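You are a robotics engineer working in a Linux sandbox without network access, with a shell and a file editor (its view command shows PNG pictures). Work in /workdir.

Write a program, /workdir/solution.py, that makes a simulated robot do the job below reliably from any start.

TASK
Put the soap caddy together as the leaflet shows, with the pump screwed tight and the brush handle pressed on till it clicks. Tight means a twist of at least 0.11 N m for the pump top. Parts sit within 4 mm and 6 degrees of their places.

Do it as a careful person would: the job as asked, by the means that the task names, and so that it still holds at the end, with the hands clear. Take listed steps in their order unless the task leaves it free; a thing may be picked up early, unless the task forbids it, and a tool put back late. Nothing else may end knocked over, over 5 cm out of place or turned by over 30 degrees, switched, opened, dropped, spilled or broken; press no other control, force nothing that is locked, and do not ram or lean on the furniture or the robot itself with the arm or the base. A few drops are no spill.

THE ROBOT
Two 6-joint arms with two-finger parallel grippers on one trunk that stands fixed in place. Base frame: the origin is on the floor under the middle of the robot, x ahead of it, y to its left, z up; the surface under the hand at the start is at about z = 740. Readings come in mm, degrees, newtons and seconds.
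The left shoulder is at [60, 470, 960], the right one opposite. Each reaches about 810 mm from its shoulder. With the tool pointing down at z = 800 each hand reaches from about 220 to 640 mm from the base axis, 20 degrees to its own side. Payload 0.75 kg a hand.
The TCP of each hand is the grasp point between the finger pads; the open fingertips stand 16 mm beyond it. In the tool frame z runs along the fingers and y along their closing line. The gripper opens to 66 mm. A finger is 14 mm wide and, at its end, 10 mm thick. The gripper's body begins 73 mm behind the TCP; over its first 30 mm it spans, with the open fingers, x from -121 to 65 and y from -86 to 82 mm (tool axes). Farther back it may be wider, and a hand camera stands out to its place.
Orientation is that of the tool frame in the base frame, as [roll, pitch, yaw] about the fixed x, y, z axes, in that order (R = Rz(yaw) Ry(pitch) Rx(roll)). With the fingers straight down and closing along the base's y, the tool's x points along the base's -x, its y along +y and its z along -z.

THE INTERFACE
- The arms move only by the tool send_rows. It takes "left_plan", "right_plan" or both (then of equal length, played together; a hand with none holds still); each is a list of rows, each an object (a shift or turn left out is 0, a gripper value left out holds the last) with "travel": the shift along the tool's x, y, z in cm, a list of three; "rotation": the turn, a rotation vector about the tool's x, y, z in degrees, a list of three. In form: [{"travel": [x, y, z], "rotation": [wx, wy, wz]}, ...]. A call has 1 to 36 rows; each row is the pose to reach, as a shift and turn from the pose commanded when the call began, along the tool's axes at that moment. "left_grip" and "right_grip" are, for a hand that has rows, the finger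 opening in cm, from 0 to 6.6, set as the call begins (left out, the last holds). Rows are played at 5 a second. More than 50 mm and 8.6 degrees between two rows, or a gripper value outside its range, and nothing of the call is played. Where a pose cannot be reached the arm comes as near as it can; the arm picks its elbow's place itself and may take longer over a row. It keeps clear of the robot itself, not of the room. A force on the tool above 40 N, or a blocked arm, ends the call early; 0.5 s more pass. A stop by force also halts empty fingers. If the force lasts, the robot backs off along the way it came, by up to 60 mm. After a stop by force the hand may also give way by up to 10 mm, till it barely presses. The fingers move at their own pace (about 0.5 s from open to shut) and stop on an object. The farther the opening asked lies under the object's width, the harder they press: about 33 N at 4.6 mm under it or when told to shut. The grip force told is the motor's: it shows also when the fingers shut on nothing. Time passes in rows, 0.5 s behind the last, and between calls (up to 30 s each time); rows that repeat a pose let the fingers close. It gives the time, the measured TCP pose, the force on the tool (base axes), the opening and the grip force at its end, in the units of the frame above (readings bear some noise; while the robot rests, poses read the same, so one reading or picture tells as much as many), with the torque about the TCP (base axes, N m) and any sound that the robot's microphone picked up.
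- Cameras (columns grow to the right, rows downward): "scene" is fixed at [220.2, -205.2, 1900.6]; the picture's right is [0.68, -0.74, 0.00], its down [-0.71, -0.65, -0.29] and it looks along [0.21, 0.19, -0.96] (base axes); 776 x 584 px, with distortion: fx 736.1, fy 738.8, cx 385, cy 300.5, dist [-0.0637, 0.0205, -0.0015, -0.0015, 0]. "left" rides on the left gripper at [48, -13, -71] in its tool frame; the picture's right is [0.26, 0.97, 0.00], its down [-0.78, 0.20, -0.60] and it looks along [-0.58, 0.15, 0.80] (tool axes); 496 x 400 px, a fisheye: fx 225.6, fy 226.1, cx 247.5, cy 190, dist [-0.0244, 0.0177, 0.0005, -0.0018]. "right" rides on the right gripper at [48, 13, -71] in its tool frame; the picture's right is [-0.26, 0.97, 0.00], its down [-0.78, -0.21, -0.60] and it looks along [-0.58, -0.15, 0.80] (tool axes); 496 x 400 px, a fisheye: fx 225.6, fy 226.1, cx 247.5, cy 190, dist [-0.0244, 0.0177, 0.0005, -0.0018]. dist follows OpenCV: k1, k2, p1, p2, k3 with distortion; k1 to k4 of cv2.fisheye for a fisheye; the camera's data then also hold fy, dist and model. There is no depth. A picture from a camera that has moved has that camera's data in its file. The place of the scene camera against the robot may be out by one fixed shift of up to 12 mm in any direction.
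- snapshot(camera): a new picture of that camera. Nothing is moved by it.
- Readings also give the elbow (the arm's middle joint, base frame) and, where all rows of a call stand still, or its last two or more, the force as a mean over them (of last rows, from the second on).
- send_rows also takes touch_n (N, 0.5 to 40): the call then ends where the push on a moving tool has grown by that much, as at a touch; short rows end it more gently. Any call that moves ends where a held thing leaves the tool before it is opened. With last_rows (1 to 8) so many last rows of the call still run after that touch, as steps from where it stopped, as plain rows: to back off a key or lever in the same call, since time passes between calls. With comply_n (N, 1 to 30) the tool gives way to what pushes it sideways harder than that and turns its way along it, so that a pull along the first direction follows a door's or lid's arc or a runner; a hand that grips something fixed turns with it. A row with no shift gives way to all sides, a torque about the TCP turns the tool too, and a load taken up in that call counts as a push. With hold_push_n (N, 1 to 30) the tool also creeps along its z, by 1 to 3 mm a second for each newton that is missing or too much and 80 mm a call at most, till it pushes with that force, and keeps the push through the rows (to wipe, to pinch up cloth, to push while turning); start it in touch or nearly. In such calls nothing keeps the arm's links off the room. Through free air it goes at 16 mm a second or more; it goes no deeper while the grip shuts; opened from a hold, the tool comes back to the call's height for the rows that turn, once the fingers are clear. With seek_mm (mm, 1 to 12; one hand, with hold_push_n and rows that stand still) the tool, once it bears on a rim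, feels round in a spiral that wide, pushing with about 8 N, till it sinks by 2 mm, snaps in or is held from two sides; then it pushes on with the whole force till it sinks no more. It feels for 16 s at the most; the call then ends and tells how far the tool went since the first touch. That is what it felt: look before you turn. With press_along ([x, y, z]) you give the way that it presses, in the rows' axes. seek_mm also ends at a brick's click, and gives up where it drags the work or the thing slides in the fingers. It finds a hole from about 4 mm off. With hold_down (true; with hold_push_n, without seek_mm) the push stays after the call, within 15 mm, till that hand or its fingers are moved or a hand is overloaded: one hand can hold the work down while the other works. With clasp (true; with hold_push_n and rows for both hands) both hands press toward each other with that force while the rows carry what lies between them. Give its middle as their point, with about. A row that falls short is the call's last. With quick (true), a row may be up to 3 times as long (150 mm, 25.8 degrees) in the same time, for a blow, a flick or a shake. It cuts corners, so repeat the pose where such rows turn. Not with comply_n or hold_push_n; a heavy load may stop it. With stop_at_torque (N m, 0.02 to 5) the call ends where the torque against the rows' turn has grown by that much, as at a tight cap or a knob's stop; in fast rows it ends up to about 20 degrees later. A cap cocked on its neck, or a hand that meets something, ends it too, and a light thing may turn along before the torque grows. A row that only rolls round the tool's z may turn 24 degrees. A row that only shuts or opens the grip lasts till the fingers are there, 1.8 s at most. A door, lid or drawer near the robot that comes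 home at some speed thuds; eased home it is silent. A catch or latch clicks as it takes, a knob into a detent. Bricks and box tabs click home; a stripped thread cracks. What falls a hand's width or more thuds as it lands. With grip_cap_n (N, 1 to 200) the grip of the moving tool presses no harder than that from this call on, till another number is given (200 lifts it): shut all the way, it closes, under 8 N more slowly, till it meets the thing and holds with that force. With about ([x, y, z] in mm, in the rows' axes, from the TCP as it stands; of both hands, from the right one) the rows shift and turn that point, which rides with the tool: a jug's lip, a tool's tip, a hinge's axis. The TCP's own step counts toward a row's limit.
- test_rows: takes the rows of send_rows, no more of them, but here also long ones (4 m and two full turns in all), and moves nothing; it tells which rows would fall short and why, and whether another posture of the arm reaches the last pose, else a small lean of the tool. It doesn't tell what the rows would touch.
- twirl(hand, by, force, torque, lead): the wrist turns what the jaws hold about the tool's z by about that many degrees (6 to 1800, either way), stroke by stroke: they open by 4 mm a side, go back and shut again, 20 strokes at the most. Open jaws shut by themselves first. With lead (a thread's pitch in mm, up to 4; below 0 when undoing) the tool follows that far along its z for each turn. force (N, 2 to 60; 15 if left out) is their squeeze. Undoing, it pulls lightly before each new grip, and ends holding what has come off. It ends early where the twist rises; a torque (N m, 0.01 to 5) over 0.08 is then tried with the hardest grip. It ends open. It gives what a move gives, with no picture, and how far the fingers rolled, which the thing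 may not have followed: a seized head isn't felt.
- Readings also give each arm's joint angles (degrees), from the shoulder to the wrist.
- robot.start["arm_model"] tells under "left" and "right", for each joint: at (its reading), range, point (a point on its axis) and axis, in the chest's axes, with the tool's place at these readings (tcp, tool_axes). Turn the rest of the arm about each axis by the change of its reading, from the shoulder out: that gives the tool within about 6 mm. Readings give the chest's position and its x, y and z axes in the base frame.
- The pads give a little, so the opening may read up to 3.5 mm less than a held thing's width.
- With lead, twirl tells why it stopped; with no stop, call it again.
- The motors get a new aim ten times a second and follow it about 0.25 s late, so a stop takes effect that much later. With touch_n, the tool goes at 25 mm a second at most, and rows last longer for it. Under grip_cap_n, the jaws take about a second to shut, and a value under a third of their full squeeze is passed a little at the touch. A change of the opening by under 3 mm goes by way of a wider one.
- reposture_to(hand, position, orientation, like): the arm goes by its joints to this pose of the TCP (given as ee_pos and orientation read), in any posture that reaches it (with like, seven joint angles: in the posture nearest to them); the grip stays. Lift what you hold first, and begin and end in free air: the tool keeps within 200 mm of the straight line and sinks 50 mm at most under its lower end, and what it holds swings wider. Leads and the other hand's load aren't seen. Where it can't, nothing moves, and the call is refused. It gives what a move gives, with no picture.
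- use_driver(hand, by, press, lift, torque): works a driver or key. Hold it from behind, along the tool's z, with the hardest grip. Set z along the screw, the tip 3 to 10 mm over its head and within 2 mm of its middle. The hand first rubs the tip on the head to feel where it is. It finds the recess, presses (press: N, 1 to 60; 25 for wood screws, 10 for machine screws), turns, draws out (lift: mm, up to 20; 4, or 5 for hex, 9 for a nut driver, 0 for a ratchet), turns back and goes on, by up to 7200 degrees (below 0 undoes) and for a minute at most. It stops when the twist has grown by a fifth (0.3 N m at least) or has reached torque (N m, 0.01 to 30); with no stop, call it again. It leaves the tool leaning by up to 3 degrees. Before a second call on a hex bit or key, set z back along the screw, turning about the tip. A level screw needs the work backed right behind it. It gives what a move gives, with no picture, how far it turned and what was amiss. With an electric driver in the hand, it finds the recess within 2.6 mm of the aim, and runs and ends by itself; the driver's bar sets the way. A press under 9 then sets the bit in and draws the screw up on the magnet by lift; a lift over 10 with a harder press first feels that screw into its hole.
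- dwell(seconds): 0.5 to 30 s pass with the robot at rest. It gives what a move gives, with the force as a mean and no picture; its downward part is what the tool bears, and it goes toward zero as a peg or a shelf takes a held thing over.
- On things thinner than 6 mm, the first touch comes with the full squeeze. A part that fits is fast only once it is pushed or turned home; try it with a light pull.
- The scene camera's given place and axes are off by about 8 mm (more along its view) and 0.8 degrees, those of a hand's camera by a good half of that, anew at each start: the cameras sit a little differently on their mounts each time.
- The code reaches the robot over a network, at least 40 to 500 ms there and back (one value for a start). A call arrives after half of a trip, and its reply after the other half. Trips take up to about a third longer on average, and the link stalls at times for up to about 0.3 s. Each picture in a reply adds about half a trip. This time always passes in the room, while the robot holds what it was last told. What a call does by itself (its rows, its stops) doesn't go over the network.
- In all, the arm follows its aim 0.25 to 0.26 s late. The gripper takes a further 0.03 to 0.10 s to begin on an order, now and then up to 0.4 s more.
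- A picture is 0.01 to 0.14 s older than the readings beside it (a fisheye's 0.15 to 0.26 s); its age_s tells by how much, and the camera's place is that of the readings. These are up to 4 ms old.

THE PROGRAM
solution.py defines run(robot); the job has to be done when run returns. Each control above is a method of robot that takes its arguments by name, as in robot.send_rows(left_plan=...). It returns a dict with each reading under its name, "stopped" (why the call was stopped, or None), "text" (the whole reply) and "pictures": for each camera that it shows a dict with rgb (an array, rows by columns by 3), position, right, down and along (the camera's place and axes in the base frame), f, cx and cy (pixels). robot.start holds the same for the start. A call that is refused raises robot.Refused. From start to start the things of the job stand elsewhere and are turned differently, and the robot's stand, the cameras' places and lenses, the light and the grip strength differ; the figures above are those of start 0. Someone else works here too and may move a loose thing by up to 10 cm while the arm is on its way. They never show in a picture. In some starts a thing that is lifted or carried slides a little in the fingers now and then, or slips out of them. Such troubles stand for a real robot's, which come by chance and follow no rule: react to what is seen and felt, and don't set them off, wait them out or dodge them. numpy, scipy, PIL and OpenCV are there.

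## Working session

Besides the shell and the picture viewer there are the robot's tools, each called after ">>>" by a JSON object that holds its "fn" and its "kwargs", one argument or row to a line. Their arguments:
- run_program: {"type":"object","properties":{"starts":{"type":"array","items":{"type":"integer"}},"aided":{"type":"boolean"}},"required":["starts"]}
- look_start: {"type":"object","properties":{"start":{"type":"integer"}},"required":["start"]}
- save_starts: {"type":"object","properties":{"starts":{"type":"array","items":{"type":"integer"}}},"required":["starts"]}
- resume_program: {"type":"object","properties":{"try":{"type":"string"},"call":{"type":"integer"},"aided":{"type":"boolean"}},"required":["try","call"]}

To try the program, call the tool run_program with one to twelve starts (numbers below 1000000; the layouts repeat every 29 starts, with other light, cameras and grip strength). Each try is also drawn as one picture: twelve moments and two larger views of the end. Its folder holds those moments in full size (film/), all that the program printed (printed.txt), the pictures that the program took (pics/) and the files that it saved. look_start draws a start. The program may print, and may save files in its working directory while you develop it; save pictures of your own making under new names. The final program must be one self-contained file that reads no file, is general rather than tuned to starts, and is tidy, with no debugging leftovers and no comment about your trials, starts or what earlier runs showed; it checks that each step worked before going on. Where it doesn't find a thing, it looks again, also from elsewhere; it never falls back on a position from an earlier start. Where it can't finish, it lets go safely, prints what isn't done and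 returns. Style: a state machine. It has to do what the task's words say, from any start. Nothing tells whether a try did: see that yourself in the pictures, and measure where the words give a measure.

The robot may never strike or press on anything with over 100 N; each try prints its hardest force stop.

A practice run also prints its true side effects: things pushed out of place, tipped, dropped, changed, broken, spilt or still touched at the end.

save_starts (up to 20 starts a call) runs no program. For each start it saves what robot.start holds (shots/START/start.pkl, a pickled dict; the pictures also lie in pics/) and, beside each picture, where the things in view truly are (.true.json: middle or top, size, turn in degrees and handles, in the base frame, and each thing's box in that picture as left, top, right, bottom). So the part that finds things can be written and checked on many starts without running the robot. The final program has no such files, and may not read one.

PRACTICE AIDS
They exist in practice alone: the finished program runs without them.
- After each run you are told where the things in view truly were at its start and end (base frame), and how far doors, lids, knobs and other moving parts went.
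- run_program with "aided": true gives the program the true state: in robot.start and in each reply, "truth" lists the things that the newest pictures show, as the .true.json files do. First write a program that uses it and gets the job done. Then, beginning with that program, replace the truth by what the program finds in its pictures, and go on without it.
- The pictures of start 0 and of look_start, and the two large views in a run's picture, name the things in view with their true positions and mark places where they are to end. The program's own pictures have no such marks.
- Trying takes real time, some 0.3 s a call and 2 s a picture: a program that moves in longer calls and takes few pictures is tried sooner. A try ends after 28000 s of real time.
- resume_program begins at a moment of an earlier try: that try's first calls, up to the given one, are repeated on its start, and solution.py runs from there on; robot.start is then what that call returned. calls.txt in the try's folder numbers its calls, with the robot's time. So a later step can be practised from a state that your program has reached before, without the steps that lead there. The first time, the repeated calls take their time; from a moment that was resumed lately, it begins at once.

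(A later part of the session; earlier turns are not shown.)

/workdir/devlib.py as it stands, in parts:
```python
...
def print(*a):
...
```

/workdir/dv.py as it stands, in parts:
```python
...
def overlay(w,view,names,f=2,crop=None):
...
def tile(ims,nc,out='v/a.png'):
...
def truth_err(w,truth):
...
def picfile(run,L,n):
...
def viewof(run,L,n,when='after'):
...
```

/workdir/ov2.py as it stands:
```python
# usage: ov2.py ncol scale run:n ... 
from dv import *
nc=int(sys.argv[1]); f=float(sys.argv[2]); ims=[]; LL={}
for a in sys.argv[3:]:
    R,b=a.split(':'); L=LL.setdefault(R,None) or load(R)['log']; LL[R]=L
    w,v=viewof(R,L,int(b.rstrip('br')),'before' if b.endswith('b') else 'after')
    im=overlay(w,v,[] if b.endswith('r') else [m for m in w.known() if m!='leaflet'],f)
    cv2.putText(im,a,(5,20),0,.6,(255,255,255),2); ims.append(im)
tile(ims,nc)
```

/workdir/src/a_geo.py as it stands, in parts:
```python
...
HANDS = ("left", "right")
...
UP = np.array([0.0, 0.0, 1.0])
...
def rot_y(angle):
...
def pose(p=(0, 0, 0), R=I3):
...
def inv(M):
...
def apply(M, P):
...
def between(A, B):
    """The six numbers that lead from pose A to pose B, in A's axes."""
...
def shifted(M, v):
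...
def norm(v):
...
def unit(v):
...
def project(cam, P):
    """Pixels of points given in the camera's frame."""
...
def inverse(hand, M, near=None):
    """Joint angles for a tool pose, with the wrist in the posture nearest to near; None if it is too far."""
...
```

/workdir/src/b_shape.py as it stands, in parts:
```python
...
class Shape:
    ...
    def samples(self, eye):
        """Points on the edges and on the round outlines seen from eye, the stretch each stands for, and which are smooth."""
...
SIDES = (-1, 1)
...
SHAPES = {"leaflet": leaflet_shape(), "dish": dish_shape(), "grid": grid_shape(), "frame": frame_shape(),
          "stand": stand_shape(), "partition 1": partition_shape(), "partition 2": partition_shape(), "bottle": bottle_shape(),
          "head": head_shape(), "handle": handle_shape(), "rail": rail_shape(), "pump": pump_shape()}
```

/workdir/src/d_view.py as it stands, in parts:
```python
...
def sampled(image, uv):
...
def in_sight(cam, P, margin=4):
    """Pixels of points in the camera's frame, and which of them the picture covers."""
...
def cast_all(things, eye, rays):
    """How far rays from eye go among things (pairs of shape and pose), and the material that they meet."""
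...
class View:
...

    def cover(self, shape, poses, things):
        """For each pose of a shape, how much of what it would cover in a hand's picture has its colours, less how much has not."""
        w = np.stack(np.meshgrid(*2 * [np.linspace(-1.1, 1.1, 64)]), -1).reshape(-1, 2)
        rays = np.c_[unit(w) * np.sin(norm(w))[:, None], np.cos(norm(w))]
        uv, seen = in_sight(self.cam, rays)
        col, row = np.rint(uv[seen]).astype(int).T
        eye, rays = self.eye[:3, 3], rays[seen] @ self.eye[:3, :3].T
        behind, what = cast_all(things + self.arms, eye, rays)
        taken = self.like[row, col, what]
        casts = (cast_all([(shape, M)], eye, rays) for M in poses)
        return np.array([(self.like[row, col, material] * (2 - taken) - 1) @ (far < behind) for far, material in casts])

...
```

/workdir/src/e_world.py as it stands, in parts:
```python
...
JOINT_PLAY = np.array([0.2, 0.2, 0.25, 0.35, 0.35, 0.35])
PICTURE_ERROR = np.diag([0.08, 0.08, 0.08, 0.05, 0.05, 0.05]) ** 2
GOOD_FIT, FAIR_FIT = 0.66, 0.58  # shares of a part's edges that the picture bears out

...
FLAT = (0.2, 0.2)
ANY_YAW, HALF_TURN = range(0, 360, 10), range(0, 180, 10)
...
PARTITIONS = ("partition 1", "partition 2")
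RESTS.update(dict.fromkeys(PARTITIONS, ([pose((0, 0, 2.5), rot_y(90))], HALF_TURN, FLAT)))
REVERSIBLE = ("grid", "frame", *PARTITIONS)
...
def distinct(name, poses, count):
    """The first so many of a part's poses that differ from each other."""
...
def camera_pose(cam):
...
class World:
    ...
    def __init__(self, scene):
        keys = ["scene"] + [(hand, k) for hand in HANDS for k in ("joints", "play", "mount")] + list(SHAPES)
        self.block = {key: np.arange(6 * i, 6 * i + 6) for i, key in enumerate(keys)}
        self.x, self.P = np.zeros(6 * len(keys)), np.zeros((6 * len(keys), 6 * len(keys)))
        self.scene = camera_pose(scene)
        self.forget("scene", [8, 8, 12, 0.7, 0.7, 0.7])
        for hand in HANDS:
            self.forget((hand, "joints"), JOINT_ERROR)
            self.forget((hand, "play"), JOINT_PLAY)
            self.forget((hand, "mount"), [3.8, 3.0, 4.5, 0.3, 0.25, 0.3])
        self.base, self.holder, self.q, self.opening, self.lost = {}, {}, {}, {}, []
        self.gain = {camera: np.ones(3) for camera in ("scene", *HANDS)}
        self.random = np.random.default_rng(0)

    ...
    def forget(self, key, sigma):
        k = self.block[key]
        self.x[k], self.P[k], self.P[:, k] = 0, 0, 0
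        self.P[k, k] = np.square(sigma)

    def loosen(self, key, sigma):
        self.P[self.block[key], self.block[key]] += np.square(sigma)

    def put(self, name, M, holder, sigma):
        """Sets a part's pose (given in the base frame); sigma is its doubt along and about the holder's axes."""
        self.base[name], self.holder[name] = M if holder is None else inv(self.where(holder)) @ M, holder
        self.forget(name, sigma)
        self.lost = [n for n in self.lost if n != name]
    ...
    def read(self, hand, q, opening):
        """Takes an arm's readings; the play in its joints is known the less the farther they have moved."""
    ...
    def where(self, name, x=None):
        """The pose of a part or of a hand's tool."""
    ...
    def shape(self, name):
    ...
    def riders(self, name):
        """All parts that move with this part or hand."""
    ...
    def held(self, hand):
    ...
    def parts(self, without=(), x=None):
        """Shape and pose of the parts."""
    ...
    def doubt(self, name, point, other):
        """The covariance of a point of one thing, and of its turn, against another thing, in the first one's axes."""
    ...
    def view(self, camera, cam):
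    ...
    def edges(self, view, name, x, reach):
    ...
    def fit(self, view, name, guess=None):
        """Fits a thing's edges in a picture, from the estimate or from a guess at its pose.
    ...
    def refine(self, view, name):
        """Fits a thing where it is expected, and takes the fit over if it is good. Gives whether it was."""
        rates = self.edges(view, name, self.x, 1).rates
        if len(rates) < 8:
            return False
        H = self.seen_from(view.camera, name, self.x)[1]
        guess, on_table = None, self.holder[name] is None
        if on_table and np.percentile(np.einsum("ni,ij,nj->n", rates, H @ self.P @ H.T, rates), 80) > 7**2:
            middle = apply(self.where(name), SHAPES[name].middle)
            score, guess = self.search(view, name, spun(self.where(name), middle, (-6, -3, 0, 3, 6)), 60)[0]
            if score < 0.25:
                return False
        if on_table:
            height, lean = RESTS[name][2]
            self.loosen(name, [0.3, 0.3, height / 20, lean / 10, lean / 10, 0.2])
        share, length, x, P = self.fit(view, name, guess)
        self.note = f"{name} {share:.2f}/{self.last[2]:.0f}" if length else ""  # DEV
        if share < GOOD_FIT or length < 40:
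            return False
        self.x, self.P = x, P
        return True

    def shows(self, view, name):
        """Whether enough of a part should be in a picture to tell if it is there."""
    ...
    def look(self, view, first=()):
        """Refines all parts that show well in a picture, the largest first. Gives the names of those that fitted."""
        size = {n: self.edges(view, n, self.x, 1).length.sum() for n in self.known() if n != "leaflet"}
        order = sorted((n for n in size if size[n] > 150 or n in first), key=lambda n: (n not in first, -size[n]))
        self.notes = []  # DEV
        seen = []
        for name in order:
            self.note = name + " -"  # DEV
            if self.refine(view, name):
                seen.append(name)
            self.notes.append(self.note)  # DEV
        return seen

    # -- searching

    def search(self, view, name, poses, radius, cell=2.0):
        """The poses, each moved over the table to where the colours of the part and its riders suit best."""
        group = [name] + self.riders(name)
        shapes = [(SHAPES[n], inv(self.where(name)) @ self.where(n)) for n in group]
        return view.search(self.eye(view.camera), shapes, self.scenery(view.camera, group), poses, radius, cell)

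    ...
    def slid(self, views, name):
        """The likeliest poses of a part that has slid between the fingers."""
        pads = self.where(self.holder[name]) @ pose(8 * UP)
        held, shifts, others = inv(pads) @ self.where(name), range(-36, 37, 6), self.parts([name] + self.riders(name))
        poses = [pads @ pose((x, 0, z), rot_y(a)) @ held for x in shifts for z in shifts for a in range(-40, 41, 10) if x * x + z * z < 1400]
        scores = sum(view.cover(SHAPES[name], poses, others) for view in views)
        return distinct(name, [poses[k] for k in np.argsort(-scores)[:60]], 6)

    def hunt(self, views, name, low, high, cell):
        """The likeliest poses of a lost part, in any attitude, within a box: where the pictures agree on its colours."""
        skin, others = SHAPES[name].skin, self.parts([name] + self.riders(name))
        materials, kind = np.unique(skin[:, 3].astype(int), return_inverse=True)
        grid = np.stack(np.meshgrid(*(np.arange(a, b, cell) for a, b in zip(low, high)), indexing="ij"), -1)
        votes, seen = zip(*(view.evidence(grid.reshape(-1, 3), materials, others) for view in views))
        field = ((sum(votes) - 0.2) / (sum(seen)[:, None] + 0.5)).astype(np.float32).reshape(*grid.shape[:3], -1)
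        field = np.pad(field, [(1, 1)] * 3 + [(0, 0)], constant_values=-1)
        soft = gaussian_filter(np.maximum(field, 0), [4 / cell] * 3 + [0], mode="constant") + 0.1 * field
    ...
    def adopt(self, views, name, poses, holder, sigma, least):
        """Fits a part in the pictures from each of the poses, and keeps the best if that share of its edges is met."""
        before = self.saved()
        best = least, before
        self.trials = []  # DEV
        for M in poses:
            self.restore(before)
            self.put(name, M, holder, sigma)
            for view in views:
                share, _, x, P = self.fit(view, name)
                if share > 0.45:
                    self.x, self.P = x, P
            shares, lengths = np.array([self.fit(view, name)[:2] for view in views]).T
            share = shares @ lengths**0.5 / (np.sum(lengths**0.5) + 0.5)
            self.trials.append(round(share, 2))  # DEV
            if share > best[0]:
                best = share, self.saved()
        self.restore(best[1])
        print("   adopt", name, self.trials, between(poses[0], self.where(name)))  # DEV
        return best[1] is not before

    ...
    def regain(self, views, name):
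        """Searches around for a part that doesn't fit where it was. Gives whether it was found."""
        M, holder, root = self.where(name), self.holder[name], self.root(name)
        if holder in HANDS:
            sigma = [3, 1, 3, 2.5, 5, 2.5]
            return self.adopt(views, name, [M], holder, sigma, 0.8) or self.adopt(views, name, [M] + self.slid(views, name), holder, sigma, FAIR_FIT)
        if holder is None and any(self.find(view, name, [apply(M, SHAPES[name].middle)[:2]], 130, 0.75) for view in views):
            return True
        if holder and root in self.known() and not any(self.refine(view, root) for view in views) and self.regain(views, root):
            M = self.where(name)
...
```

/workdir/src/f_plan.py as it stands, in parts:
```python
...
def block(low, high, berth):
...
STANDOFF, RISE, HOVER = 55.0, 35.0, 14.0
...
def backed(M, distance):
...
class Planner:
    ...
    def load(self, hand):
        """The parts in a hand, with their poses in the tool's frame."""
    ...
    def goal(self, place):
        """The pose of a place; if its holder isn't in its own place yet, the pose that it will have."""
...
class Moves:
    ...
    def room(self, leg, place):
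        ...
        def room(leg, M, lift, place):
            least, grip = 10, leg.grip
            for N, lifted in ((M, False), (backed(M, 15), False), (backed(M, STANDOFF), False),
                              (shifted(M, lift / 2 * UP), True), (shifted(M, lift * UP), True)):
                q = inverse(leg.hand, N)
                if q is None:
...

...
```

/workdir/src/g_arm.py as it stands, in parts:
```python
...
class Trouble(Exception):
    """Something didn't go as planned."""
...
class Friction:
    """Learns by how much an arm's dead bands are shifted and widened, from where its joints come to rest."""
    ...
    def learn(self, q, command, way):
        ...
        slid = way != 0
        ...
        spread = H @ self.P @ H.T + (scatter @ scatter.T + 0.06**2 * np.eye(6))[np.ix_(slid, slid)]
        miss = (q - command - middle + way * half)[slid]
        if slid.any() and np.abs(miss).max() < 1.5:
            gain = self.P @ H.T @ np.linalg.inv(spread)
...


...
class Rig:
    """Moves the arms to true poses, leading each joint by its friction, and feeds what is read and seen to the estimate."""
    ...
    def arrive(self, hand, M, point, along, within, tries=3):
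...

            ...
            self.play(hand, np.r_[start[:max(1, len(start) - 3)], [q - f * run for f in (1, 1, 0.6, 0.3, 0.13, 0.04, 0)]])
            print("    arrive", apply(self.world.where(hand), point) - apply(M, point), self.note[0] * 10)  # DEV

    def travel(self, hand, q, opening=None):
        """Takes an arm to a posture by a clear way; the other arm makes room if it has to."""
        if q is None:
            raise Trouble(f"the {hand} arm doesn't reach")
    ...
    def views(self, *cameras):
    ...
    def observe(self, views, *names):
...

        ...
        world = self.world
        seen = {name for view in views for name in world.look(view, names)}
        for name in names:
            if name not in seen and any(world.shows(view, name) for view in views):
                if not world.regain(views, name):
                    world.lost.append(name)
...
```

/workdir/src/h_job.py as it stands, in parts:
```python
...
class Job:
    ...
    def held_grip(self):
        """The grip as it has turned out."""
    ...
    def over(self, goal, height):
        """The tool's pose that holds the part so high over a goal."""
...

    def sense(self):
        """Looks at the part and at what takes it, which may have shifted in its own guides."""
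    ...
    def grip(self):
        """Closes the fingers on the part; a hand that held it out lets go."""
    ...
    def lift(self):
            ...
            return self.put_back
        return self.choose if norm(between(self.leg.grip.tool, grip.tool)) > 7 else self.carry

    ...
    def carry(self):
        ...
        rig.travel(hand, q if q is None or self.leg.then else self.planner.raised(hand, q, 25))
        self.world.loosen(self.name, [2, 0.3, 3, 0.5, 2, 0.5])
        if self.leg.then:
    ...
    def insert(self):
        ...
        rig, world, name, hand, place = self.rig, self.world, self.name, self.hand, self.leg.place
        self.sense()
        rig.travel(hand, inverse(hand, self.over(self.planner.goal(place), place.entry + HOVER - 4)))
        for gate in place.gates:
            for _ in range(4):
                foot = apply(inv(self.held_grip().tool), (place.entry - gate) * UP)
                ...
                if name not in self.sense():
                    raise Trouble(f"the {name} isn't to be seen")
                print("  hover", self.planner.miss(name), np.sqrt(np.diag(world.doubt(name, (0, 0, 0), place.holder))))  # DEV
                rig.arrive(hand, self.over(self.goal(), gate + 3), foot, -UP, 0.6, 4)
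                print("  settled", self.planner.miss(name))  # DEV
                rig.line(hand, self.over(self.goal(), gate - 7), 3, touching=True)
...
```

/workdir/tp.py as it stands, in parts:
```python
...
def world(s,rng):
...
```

View /workdir/v/a.png

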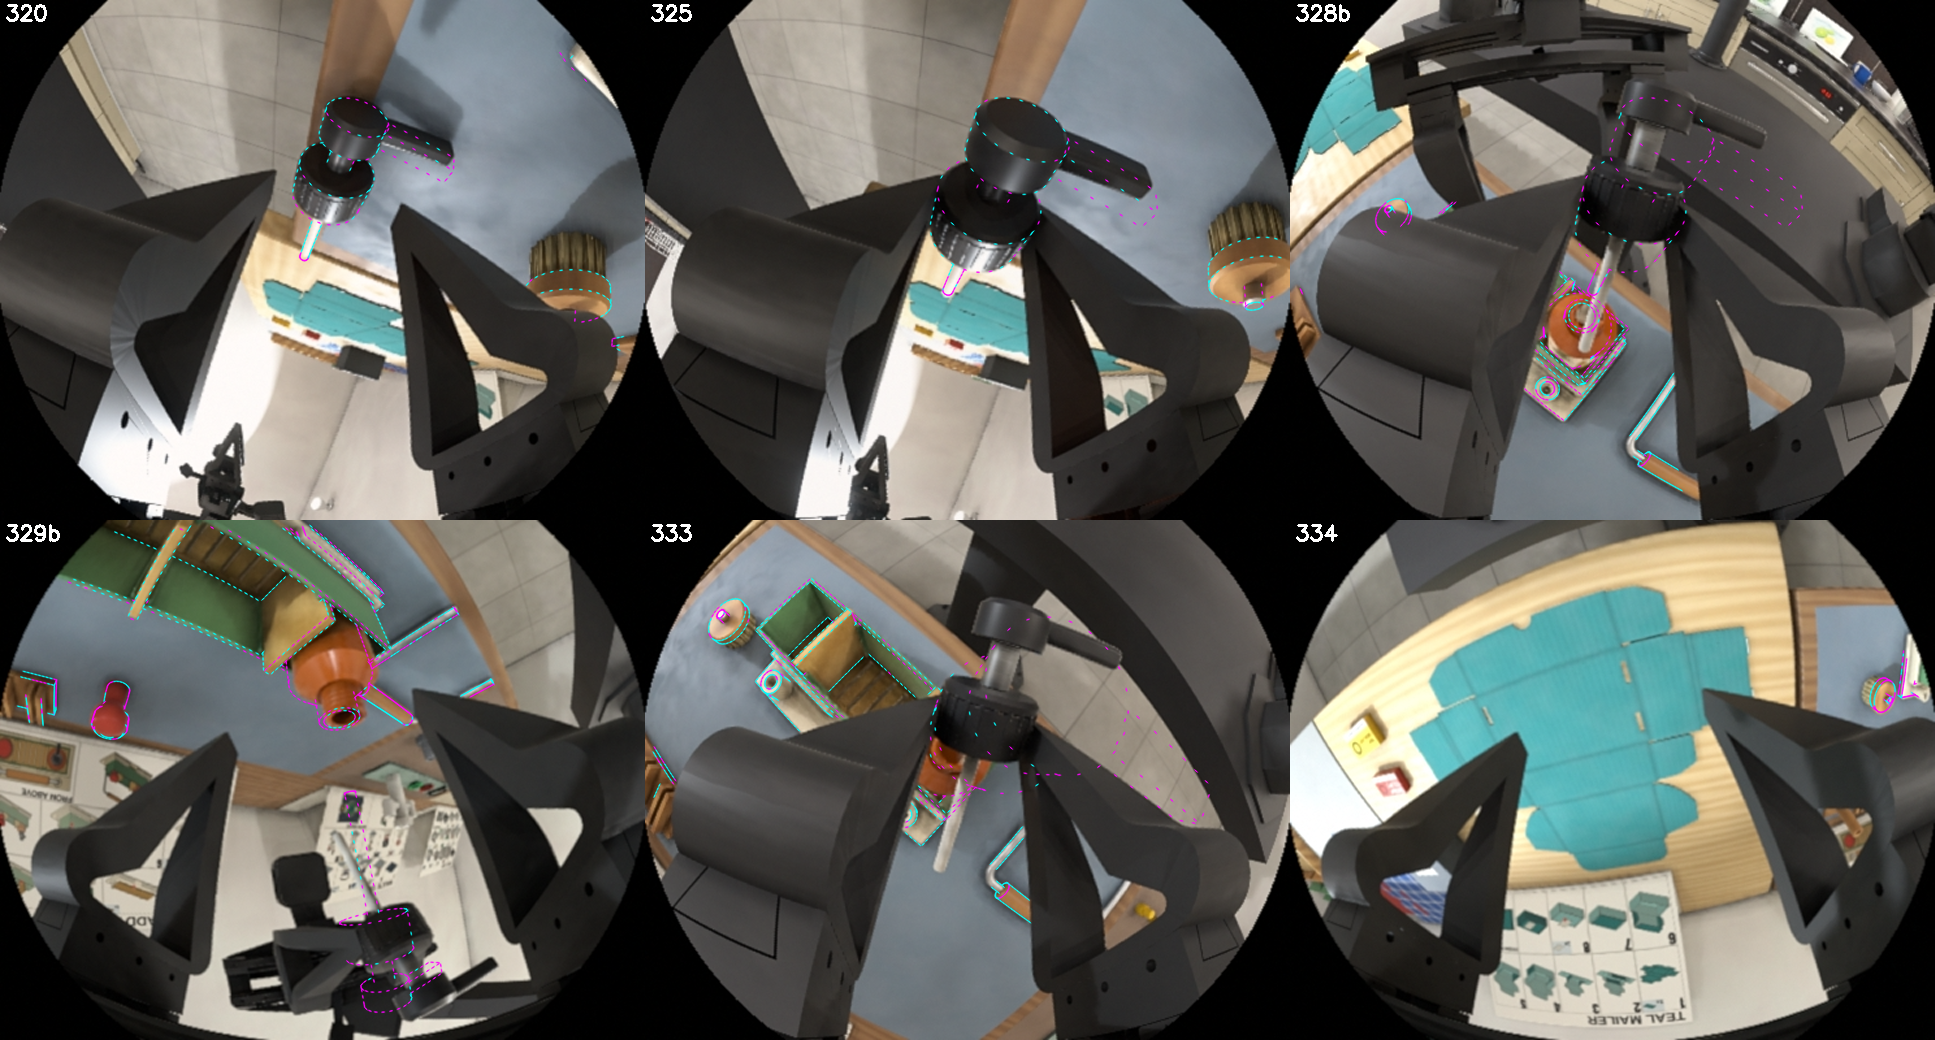

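```bash
cd /workdir; python - <<'E'
import re
def sub(f,a,b,n=1):
    s=open(f).read(); assert s.count(a)>=1,(f,a); open(f,'w').write(s.replace(a,b) if n==0 else s.replace(a,b,n))
f='src/d_view.py'
s=open(f).read()
i=s.index('    def cover('); j=s.index('    def search(')
s=s[:i]+'''    def outline_match(self, shape, poses, shifts, things):
        """For each pose of a shape and each shift of it, how well its edges lie on the picture's."""
        smooth = cv2.GaussianBlur(self.rgb, (0, 0), 0.8)
        gx, gy = (np.gradient(smooth, axis=k) / (smooth.max(2, keepdims=True) + 50) for k in (1, 0))
        tensor = np.dstack([(gx * gx - gy * gy).sum(2), 2 * (gx * gy).sum(2)]) / ((gx * gx + gy * gy).sum(2, keepdims=True) + 0.025**2)
        tensor, back, scores = cv2.GaussianBlur(tensor, (0, 0), 2), inv(self.eye), []
        things = [(thing, back @ M) for thing, M in things + self.arms]
        w = np.stack(np.meshgrid(*2 * [np.arange(-60, 61) / 50]), -1).reshape(-1, 2)
        depth = cast_all(things, np.zeros(3), np.c_[unit(w) * np.sin(norm(w))[:, None], np.cos(norm(w))])[0].reshape(121, 121)
        for M in poses:
            M = back @ M
            points, stretches, _ = shape.samples(inv(M)[:3, 3])
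            P, along = apply(M, points), stretches @ M[:3, :3].T
            keep = cast_all([(shape, M)], np.zeros(3), unit(P))[0] > norm(P) - 1.5
            P, along = P[keep], along[keep]
            tangent = (project(self.cam, P + 0.01 * along) - project(self.cam, P)) / 0.01
            tx, ty = unit(tangent).T
            P = (P + (shifts @ back[:3, :3].T)[:, None]).astype(np.float32)
            uv, seen = in_sight(self.cam, P)
            w = unit(P[..., :2]) * np.arccos(np.clip(unit(P)[..., 2:], 0.37, 1))
            seen &= depth[tuple(np.rint(60 + 50 * w[..., ::-1]).astype(int).transpose(2, 0, 1))] > norm(P) - 3
            length = np.minimum(norm(tangent), 12.0) * seen
            met = (sampled(tensor, uv) * np.c_[ty * ty - tx * tx, -2 * tx * ty]).sum(2)
            scores.append((met * length).sum(1) / np.sqrt(length.sum(1) + 100))
        return np.array(scores)

'''+s[j:]
open(f,'w').write(s)

f='src/e_world.py'
sub(f,'GOOD_FIT, FAIR_FIT = 0.66, 0.58 ','SURE_FIT, GOOD_FIT, FAIR_FIT = 0.75, 0.66, 0.58 ')
sub(f,'PICTURE_ERROR =','PADS = pose(8 * UP)\nPICTURE_ERROR =')
sub(f,'''        self.x[k], self.P[k], self.P[:, k] = 0, 0, 0
        self.P[k, k] = np.square(sigma)

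    def loosen(self, key, sigma):
        self.P[self.block[key], self.block[key]] += np.square(sigma)
''','''        self.x[k], self.P[k], self.P[:, k] = 0, 0, 0
        self.loosen(key, sigma)

    def loosen(self, key, sigma):
        """Adds doubt. A part turns about its middle or, in a hand, about the pads."""
        J = np.diag(np.array(sigma, float))
        if self.holder.get(key) in HANDS:
            J[:3, 3:] = np.radians(np.cross(J[3:, 3:], apply(inv(PADS) @ self.base[key], SHAPES[key].middle))).T
        self.P[np.ix_(self.block[key], self.block[key])] += J @ J.T
''')
sub(f,'''        self.scene = camera_pose(scene)
''','''        self.scene = camera_pose(scene)
        self.base, self.holder, self.q, self.opening, self.lost = {}, {}, {}, {}, []
''')
sub(f,'''0.25, 0.3])
        self.base, self.holder, self.q, self.opening, self.lost = {}, {}, {}, {}, []
''','''0.25, 0.3])
''')
sub(f,'''and takes the fit over if it is good. Gives whether it was."""
        rates = self.edges(view, name, self.x, 1).rates
        if len(rates) < 8:
            return False''','''and takes the fit over if it is good. Gives the share of its edges that were met."""
        rates = self.edges(view, name, self.x, 1).rates
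        if len(rates) < 8:
            return 0.0''')
sub(f,'''            if score < 0.25:
                return False''','''            if score < 0.25:
                return 0.0''')
sub(f,'''        if share < GOOD_FIT or length < 40:
            return False
        self.x, self.P = x, P
        return True
''','''        if share >= GOOD_FIT and length > 40:
            self.x, self.P = x, P
        return share * (length > 40)
''')
sub(f,'''the largest first. Gives the names of those that fitted."""''','''the largest first. Gives how well each of them fitted."""''')
sub(f,'''        seen = []
        for name in order:
            self.note = name + " -"  # DEV
            if self.refine(view, name):
                seen.append(name)
            self.notes.append(self.note)  # DEV
        return seen
''','''        shares = {}
        for name in order:
            self.note = name + " -"  # DEV
            shares[name] = self.refine(view, name)
            self.notes.append(self.note)  # DEV
        return shares

    def agreement(self, views, name):
        """The share of a part's edges that the pictures bear out, all in all."""
        shares, lengths = np.array([self.fit(view, name)[:2] for view in views]).T
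        return shares @ lengths**0.5 / (np.sum(lengths**0.5) + 0.5)
''')
s=open(f).read()
i=s.index('        pads = self.where(self.holder[name]) @ pose(8 * UP)'); j=s.index('    def hunt(')
s=s[:i]+'''        pads, steps = self.where(self.holder[name]) @ PADS, range(-36, 37, 2)
        poses = [pads @ pose(R=rot_y(a)) @ inv(pads) @ self.where(name) for a in range(-42, 43, 3)]
        shifts = np.array([(x, 0, z) for x in steps for z in steps if x * x + z * z < 1400]) @ pads[:3, :3].T
        scores = sum(view.outline_match(SHAPES[name], poses, shifts, self.parts([name] + self.riders(name))) for view in views)
        best = zip(*np.unravel_index(np.argsort(-scores, axis=None)[:300], scores.shape))
        return distinct(name, (shifted(poses[i], shifts[j]) for i, j in best), 5)

'''+s[j:]
open(f,'w').write(s)
sub(f,'''            shares, lengths = np.array([self.fit(view, name)[:2] for view in views]).T
            share = shares @ lengths**0.5 / (np.sum(lengths**0.5) + 0.5)
            self.trials.append(round(share, 2))  # DEV''','''            share = self.agreement(views, name)
            self.trials.append(round(float(share), 2))  # DEV''')
sub(f,'''            sigma = [3, 1, 3, 2.5, 5, 2.5]
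            return self.adopt(views, name, [M], holder, sigma, 0.8) or self.adopt(views, name, [M] + self.slid(views, name), holder, sigma, FAIR_FIT)
''','''            sigma, now = [2, 1, 2, 4, 4, 3], self.agreement(views, name)
            return self.adopt(views[::-1], name, [M], holder, sigma, max(now + 0.05, 0.85)) \\
                or self.adopt(views, name, [M] + self.slid(views, name), holder, sigma, max(now + 0.08, GOOD_FIT)) or now > FAIR_FIT
''')
sub(f,'not any(self.refine(view, root) for view in views)','all(self.refine(view, root) < GOOD_FIT for view in views)')
sub(f,'([pose((0, 0, 2.5), rot_y(90))], HALF_TURN, FLAT)','([pose((0, 0, 2.5), rot_y(90 * u)) for u in SIDES], HALF_TURN, FLAT)')

f='src/g_arm.py'
sub(f,'''        seen = {name for view in views for name in world.look(view, names)}
        for name in names:
            if name not in seen and any(world.shows(view, name) for view in views):
''','''        looks = [world.look(view, names) for view in views]
        seen = {name for look in looks for name in look if look[name] >= GOOD_FIT}
        for name in names:
            shares = [look.get(name, 0) for look, view in zip(looks, views) if world.shows(view, name)]
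            if shares and (min(shares) < SURE_FIT if world.holder[name] in HANDS else name not in seen):
''')
sub(f,'''        miss = (q - command - middle + way * half)[slid]
        if slid.any() and np.abs(miss).max() < 1.5:''','''        miss = (q - command - middle + way * half)[slid]
        if slid.any() and np.minimum(np.abs(miss), np.abs(miss + self.x[:6][slid])).max() < 1.5:''')
sub(f,'''self.note[0] * 10)  # DEV
''','''self.note[0] * 10)  # DEV
        if norm(apply(self.world.where(hand), point) - apply(M, point)) > 6:
            self.friction[hand] = Friction(hand)
            raise Trouble(f"the {hand} arm is held up")
''')

f='src/f_plan.py'
sub(f,'''            for N, lifted in ((M, False), (backed(M, 15), False), (backed(M, STANDOFF), False),
                              (shifted(M, lift / 2 * UP), True), (shifted(M, lift * UP), True)):''','''            for N, lifted in [(backed(M, d), False) for d in (0, 15, STANDOFF)] + [(shifted(M, f * lift * UP), True) for f in (0, 0.5, 1)]:''')

f='src/h_job.py'
sub(f,'''    def sense(self):''','''    def has_slid(self):
        return norm(between(self.leg.grip.tool, self.held_grip().tool)) > 7

    def sense(self):''')
sub(f,'''        return self.choose if norm(between(self.leg.grip.tool, grip.tool)) > 7 else self.carry''','''        return self.choose if self.has_slid() else self.carry''')
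sub(f,'''        self.sense()
        rig.travel(hand, inverse(hand, self.over(self.planner.goal(place), place.entry + HOVER - 4)))''','''        self.sense()
        if self.has_slid():
            return self.choose
        rig.travel(hand, inverse(hand, self.over(self.planner.goal(place), place.entry + HOVER - 4)))''')
sub(f,'''                    raise Trouble(f"the {name} isn't to be seen")
''','''                    raise Trouble(f"the {name} isn't to be seen")
                if self.has_slid():
                    raise Trouble(f"the {name} has slid in the fingers")
''')
sub(f,'''[2, 0.3, 3, 0.5, 2, 0.5]''','''[2, 0.3, 3, 1.5, 2, 0.5]''')
E
export OMP_NUM_THREADS=1 OPENBLAS_NUM_THREADS=1
cat > ts.py <<'E'
# slide tests: ts.py real | ts.py run from to
from dv import *
import re
def pair(R,L,ns,when='before'):
    w,v=viewof(R,L,ns[0],when); vs=[v]
    for n in ns[1:]:
        e=[e for e in L if e['n']==n][0]; c=e['k']['camera']; cam=dict(e['r']['pictures'][c]); cam['rgb']=cv2.imread(picfile(R,L,n))[...,::-1].copy(); vs.append(w.view(c,cam))
    return w,vs,[e for e in L if e['n']==ns[0]][0]
def observe(w,vs,names):
    class R: world=w
    try: return Rig.observe(R,vs,*names)
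    except Trouble as t: print('TROUBLE',t)
if __name__=='__main__' and sys.argv[1]=='real':
  ims=[]
  for R,ns in [('030_start7',(254,255)),('030_start7',(328,329)),('030_start22',(60,61)),('030_start22',(486,487)),('030_start22',(495,496)),('028_start3',(59,))]:
    L=load(R)['log']; w,vs,e=pair(R,L,ns); t=time.time(); name=w.held(vs[0].camera); M=w.where(name)
    observe(w,vs,e['first']); print(R,ns,name,between(M,w.where(name)),{k:v for k,v in truth_err(w,e['r'].get('truth')).items() if k in e['first']},round(w.agreement(vs,name),2),round(time.time()-t))
    ims+=[overlay(w,v,[name],1.1) for v in vs]
  tile(ims,4)
E
python ts.py real
```

```text
   adopt pump [0.62] [0. 0. 0. 0. 0. 0.]
   adopt pump [0.6, 0.91, 0.91, 0.91, 0.91, 0.9] [-19.54  -7.04   8.06  -3.49  21.88   4.66]
030_start7 (254, 255) pump [-19.6   -7.53   6.31  -4.12  23.28   4.52] {'bottle': array([-1.  ,  2.1 , -0.21]), 'pump': array([-0.63, -2.02,  1.43])} 0.91 8
   adopt pump [0.52] [0. 0. 0. 0. 0. 0.]
   adopt pump [0.57, 0.81, 0.82, 0.8, 0.8, 0.79] [-30.04  -6.87  13.15  -7.23  34.75   2.5 ]
030_start7 (328, 329) pump [-30.52  -5.46  13.04  -6.68  34.63   2.94] {'bottle': array([ 0.69, -0.39,  0.1 ]), 'pump': array([2.38, 1.09, 1.59])} 0.82 11
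   adopt grid [0.97] [ 2.99  0.05 -3.84  0.88 -0.31  0.21]
030_start22 (60, 61) grid [ 2.98  0.76 -4.23  1.17 -0.38  0.28] {'dish': array([-4.46, -5.95, -0.11]), 'grid': array([-4.77, -9.08,  1.82])} 0.97 2
   adopt rail [0.9] [ 0.79 12.68  0.38  5.3  -0.16  0.42]
030_start22 (486, 487) rail [-0.94 13.25 -0.88  5.74  0.37  0.12] {'dish': array([-3.6 , -3.02,  0.53]), 'rail': array([-3.34, -3.67,  1.23])} 0.9 3
   adopt rail [0.89] [ 0.53 12.68  0.61  5.38 -0.1   0.06]
030_start22 (495, 496) rail [-0.4  13.01  0.57  5.58  0.22  0.05] {'dish': array([-3.23, -2.89,  0.52]), 'rail': array([-2.17, -3.31,  0.57])} 0.89 4
   adopt frame [0.45] [0. 0. 0. 0. 0. 0.]
   adopt frame [0.42, 0.96, 0.93, 0.94, 0.95, 0.95] [  0.17  -0.26 -28.15  -0.08  -0.14   0.13]
028_start3 (59,) frame [  0.04   0.06 -28.5   -0.05  -0.15   0.07] {'frame': array([-4.6 , -0.62, -0.41])} 0.96 8
```

View /workdir/v/a.png

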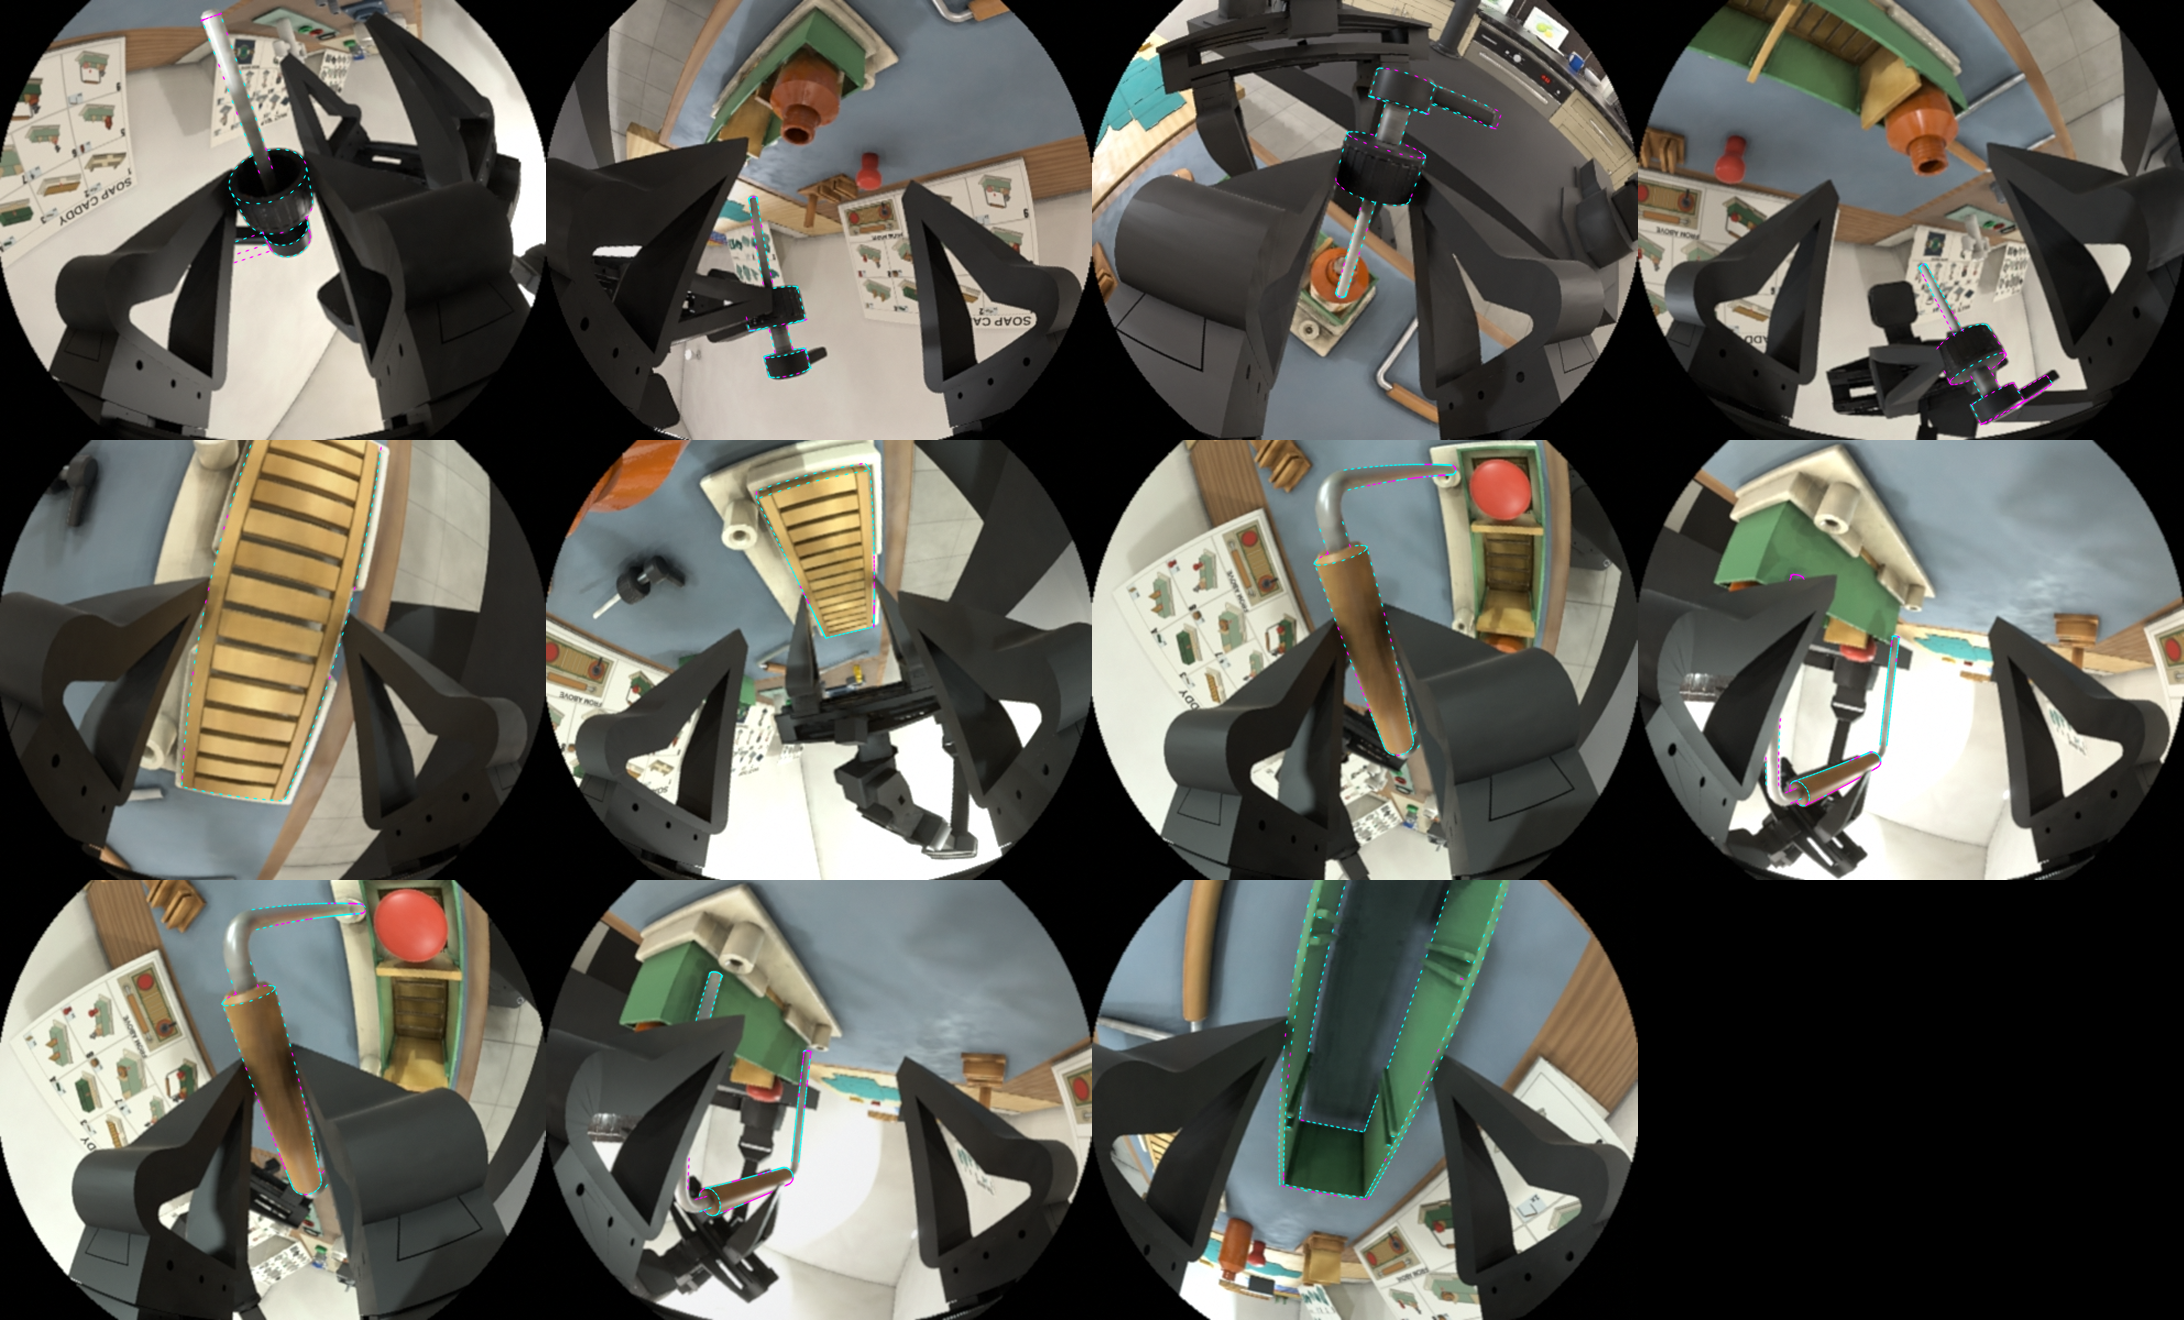

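```bash
cd /workdir; export OMP_NUM_THREADS=1; awk '/^238 approach/{f=1} /^253 insert/{f=0} f' runs/030_start7/trace.txt | grep -v arrive | cut -c1-60;  awk '/^259 approach/{f=1} /insert pump/{f=0} f' runs/030_start22/trace.txt | grep -v arrive | cut -c1-60; python ov2.py 4 1 030_start7:240 030_start7:242 030_start7:244 030_start7:250 030_start22:20 030_start22:22 030_start22:24 030_start22:263
```

```text
238 approach pump t=632 real=1014 right cost 1.2 z [ 1.   0.
   look 240 right 0.7s pump 0.88/2 dish 0.96/1 stand 0.97/2 
   look 242 right 0.6s pump 0.87/2 dish 0.94/0 stand 0.97/0 
   look 244 right 0.4s pump 0.88/1 dish 0.94/1 stand 0.90/0 
244 grip pump t=651 real=1033
  width 28.8 of 29.5 [-1.4 -0.3  3.   0.1  0.1  0.2]
248 lift pump t=660 real=1041
   look 250 right 0.8s pump 0.95/2 dish 0.93/0 stand 0.86/0 
  slid [ 0.3 -0.6 -0.8 -0.1 -1.8 -0.5] sunk 25.9591423395217
250 carry pump t=662 real=1046
252 watch pump t=674 real=1060
259 approach pump t=594 real=1013 right cost 2.2 z [ 1.  -0.
   look 261 right 0.3s pump 0.95/2 stand 0.95/0 handle 1.00/
   look 263 right 0.2s pump 0.95/2
   look 265 right 0.2s pump 0.96/1
265 grip pump t=609 real=1028
  width 28.9 of 29.5 [-0.8  0.6  3.6 -0.2 -0.1  0.1]
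268 lift pump t=616 real=1034
   look 270 right 0.2s pump 0.96/3 handle 0.86/1
  slid [-0.7  1.4  0.8  0.5 -2.2  1.3] sunk 27.8421103555431
270 carry pump t=617 real=1039
271 watch pump t=624 real=1046
```

View /workdir/v/a.png

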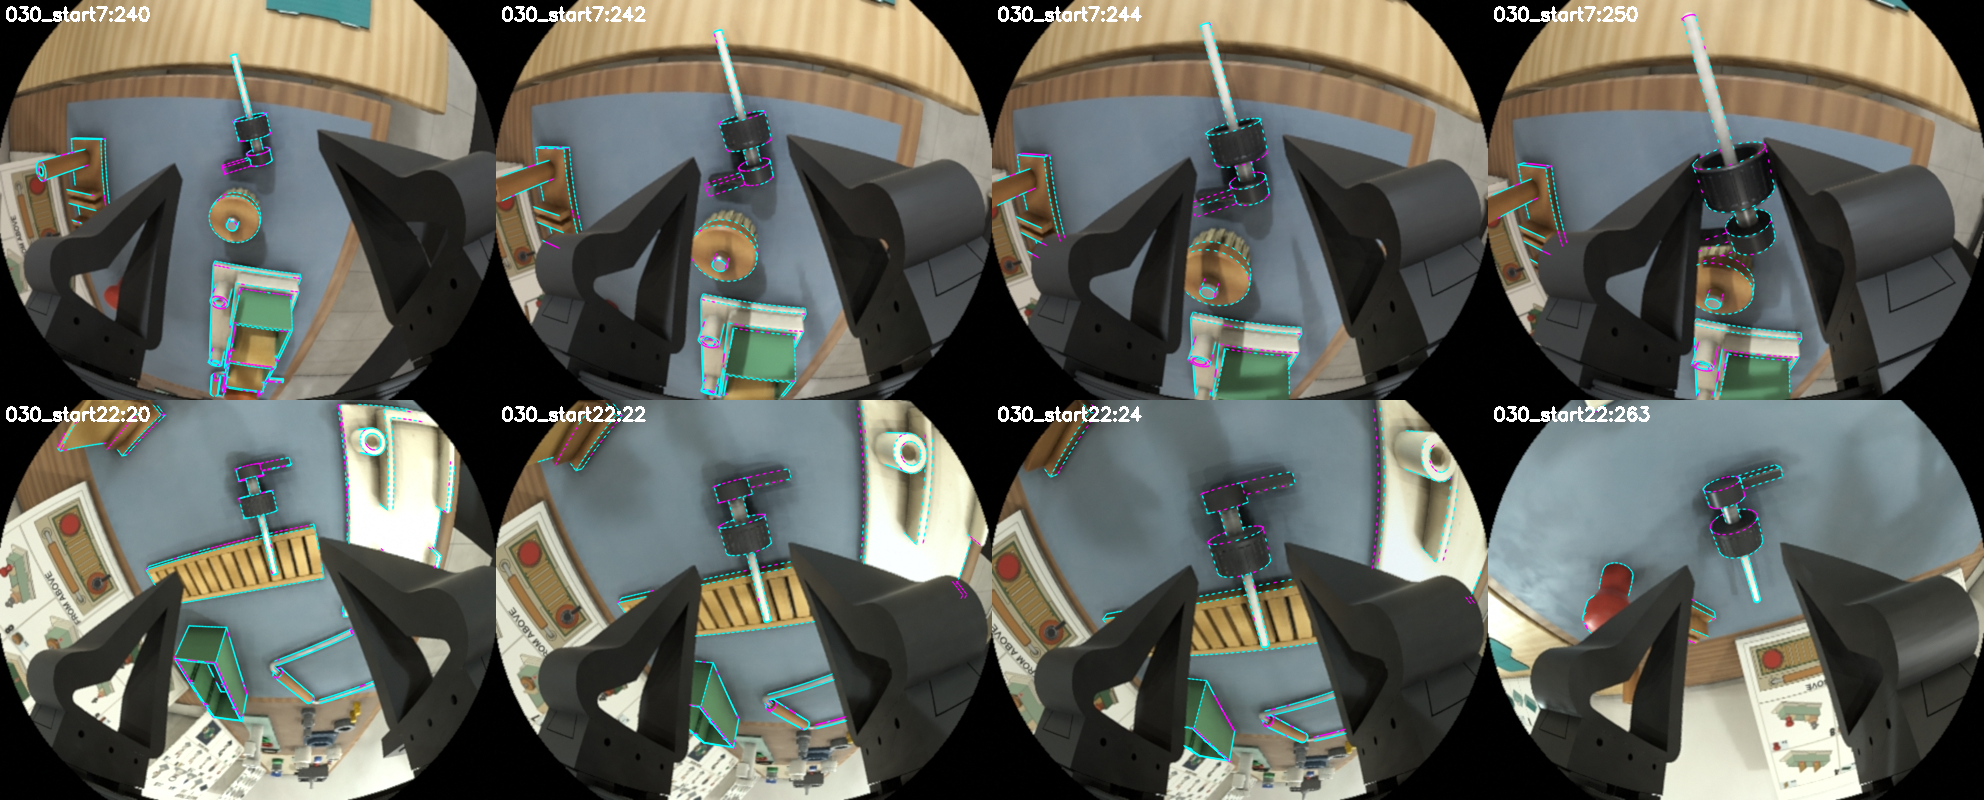

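```bash
cd /workdir; export OMP_NUM_THREADS=1; for r in 7 22; do awk '/ wind pump/{f=1} /approach head/{f=0} f&&/look/{print $2,$5,$6}' runs/030_start$r/trace.txt | tr '\n' ' '; echo; done; awk '/^258|^259 approach/{f=1} /approach rail/{f=0} f' runs/030_start22/trace.txt | grep -v -E 'look|arrive' | tail -32 | cut -c1-150; python ov2.py 4 1 030_start7:390 030_start7:399 030_start7:463 030_start7:484
```

```text
390 pump 0.93/2 399 pump 0.92/1 408 pump 0.95/1 417 pump 0.94/1 426 pump 0.91/1 436 pump 0.95/0 445 pump 0.93/1 454 pump 0.94/0 463 pump 0.92/1 470 pump 0.92/3 477 pump 0.96/1 484 pump 0.88/2 
300 pump 0.90/3 309 pump 0.87/2 318 pump 0.94/1 327 pump 0.91/2 336 pump 0.95/1 345 pump 0.90/1 354 pump 0.91/1 363 pump 0.90/4 372 pump 0.90/7 380 pump 0.91/3 
  settled [-0.2  0.5 62.7 -0.1 -0.2 -0. ]
  entered [ 0.2  0.1 53.6 -0.1 -0.1 -0. ]
404 press head t=927 real=1450
   adopt head [np.float64(0.63)] [0. 0. 0. 0. 0. 0.]
   adopt head [np.float64(0.65), np.float64(0.0), np.float64(0.0), np.float64(0.0), np.float64(0.46), np.float64(0.6), np.float64(0.22)] [ 0.1  0.1 -1
  pressed [ 0.1  0.1 -1.  -0.5 -0.4 -0. ] [0.6, 1.3, 4.5] 0
407 release head t=929 real=1462
411 check head t=940 real=1473
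  placed head [ 1.  -0.  -1.2 -0.5 -1.4  0. ]
413 choose head t=940 real=1477
413 choose head t=940 real=1478
414 approach handle t=940 real=1487 right cost 0.9 z [ 0.  0. -1.] at [ 0.   0.  52.5] w 39.6 to head False
The handle has moved.
420 choose handle t=959 real=1506
421 approach handle t=959 real=1515 right cost 0.9 z [ 0.  0. -1.] at [ 0.   0.  52.5] w 39.6 to head False
427 grip handle t=975 real=1532
  width 37.6 of 39.6 [ 0.9 -0.2 -0.7 -0.1 -0.2 -0.1]
430 lift handle t=982 real=1537
  slid [ 1.1  1.2 -2.4  0.2  0.6 -0.1] sunk 15.743328145514738 18.0
432 carry handle t=983 real=1541
433 watch handle t=988 real=1546
434 insert handle t=994 real=1554
  hover [-2.1 -0.4 16.8  0.2 -0.1 -0. ] [0.4 0.5 0.4 0.5 0.6 3.4]
  settled [ 0.1 -0.1 14.5  0.2 -0.1 -0. ]
  entered [-0.1 -0.3  4.9  0.1 -0.1  0. ]
444 press handle t=1011 real=1583
  pressed [-0.4 -0.1  1.2 -0.  -0.3  0. ] [0.6, -0.6, 29.3] 1
448 release handle t=1018 real=1597
452 check handle t=1023 real=1603
  placed handle [ 0.2 -1.1 -0.1 -0.3 -0.3 -0. ]
454 choose handle t=1023 real=1607
454 choose handle t=1023 real=1607
```

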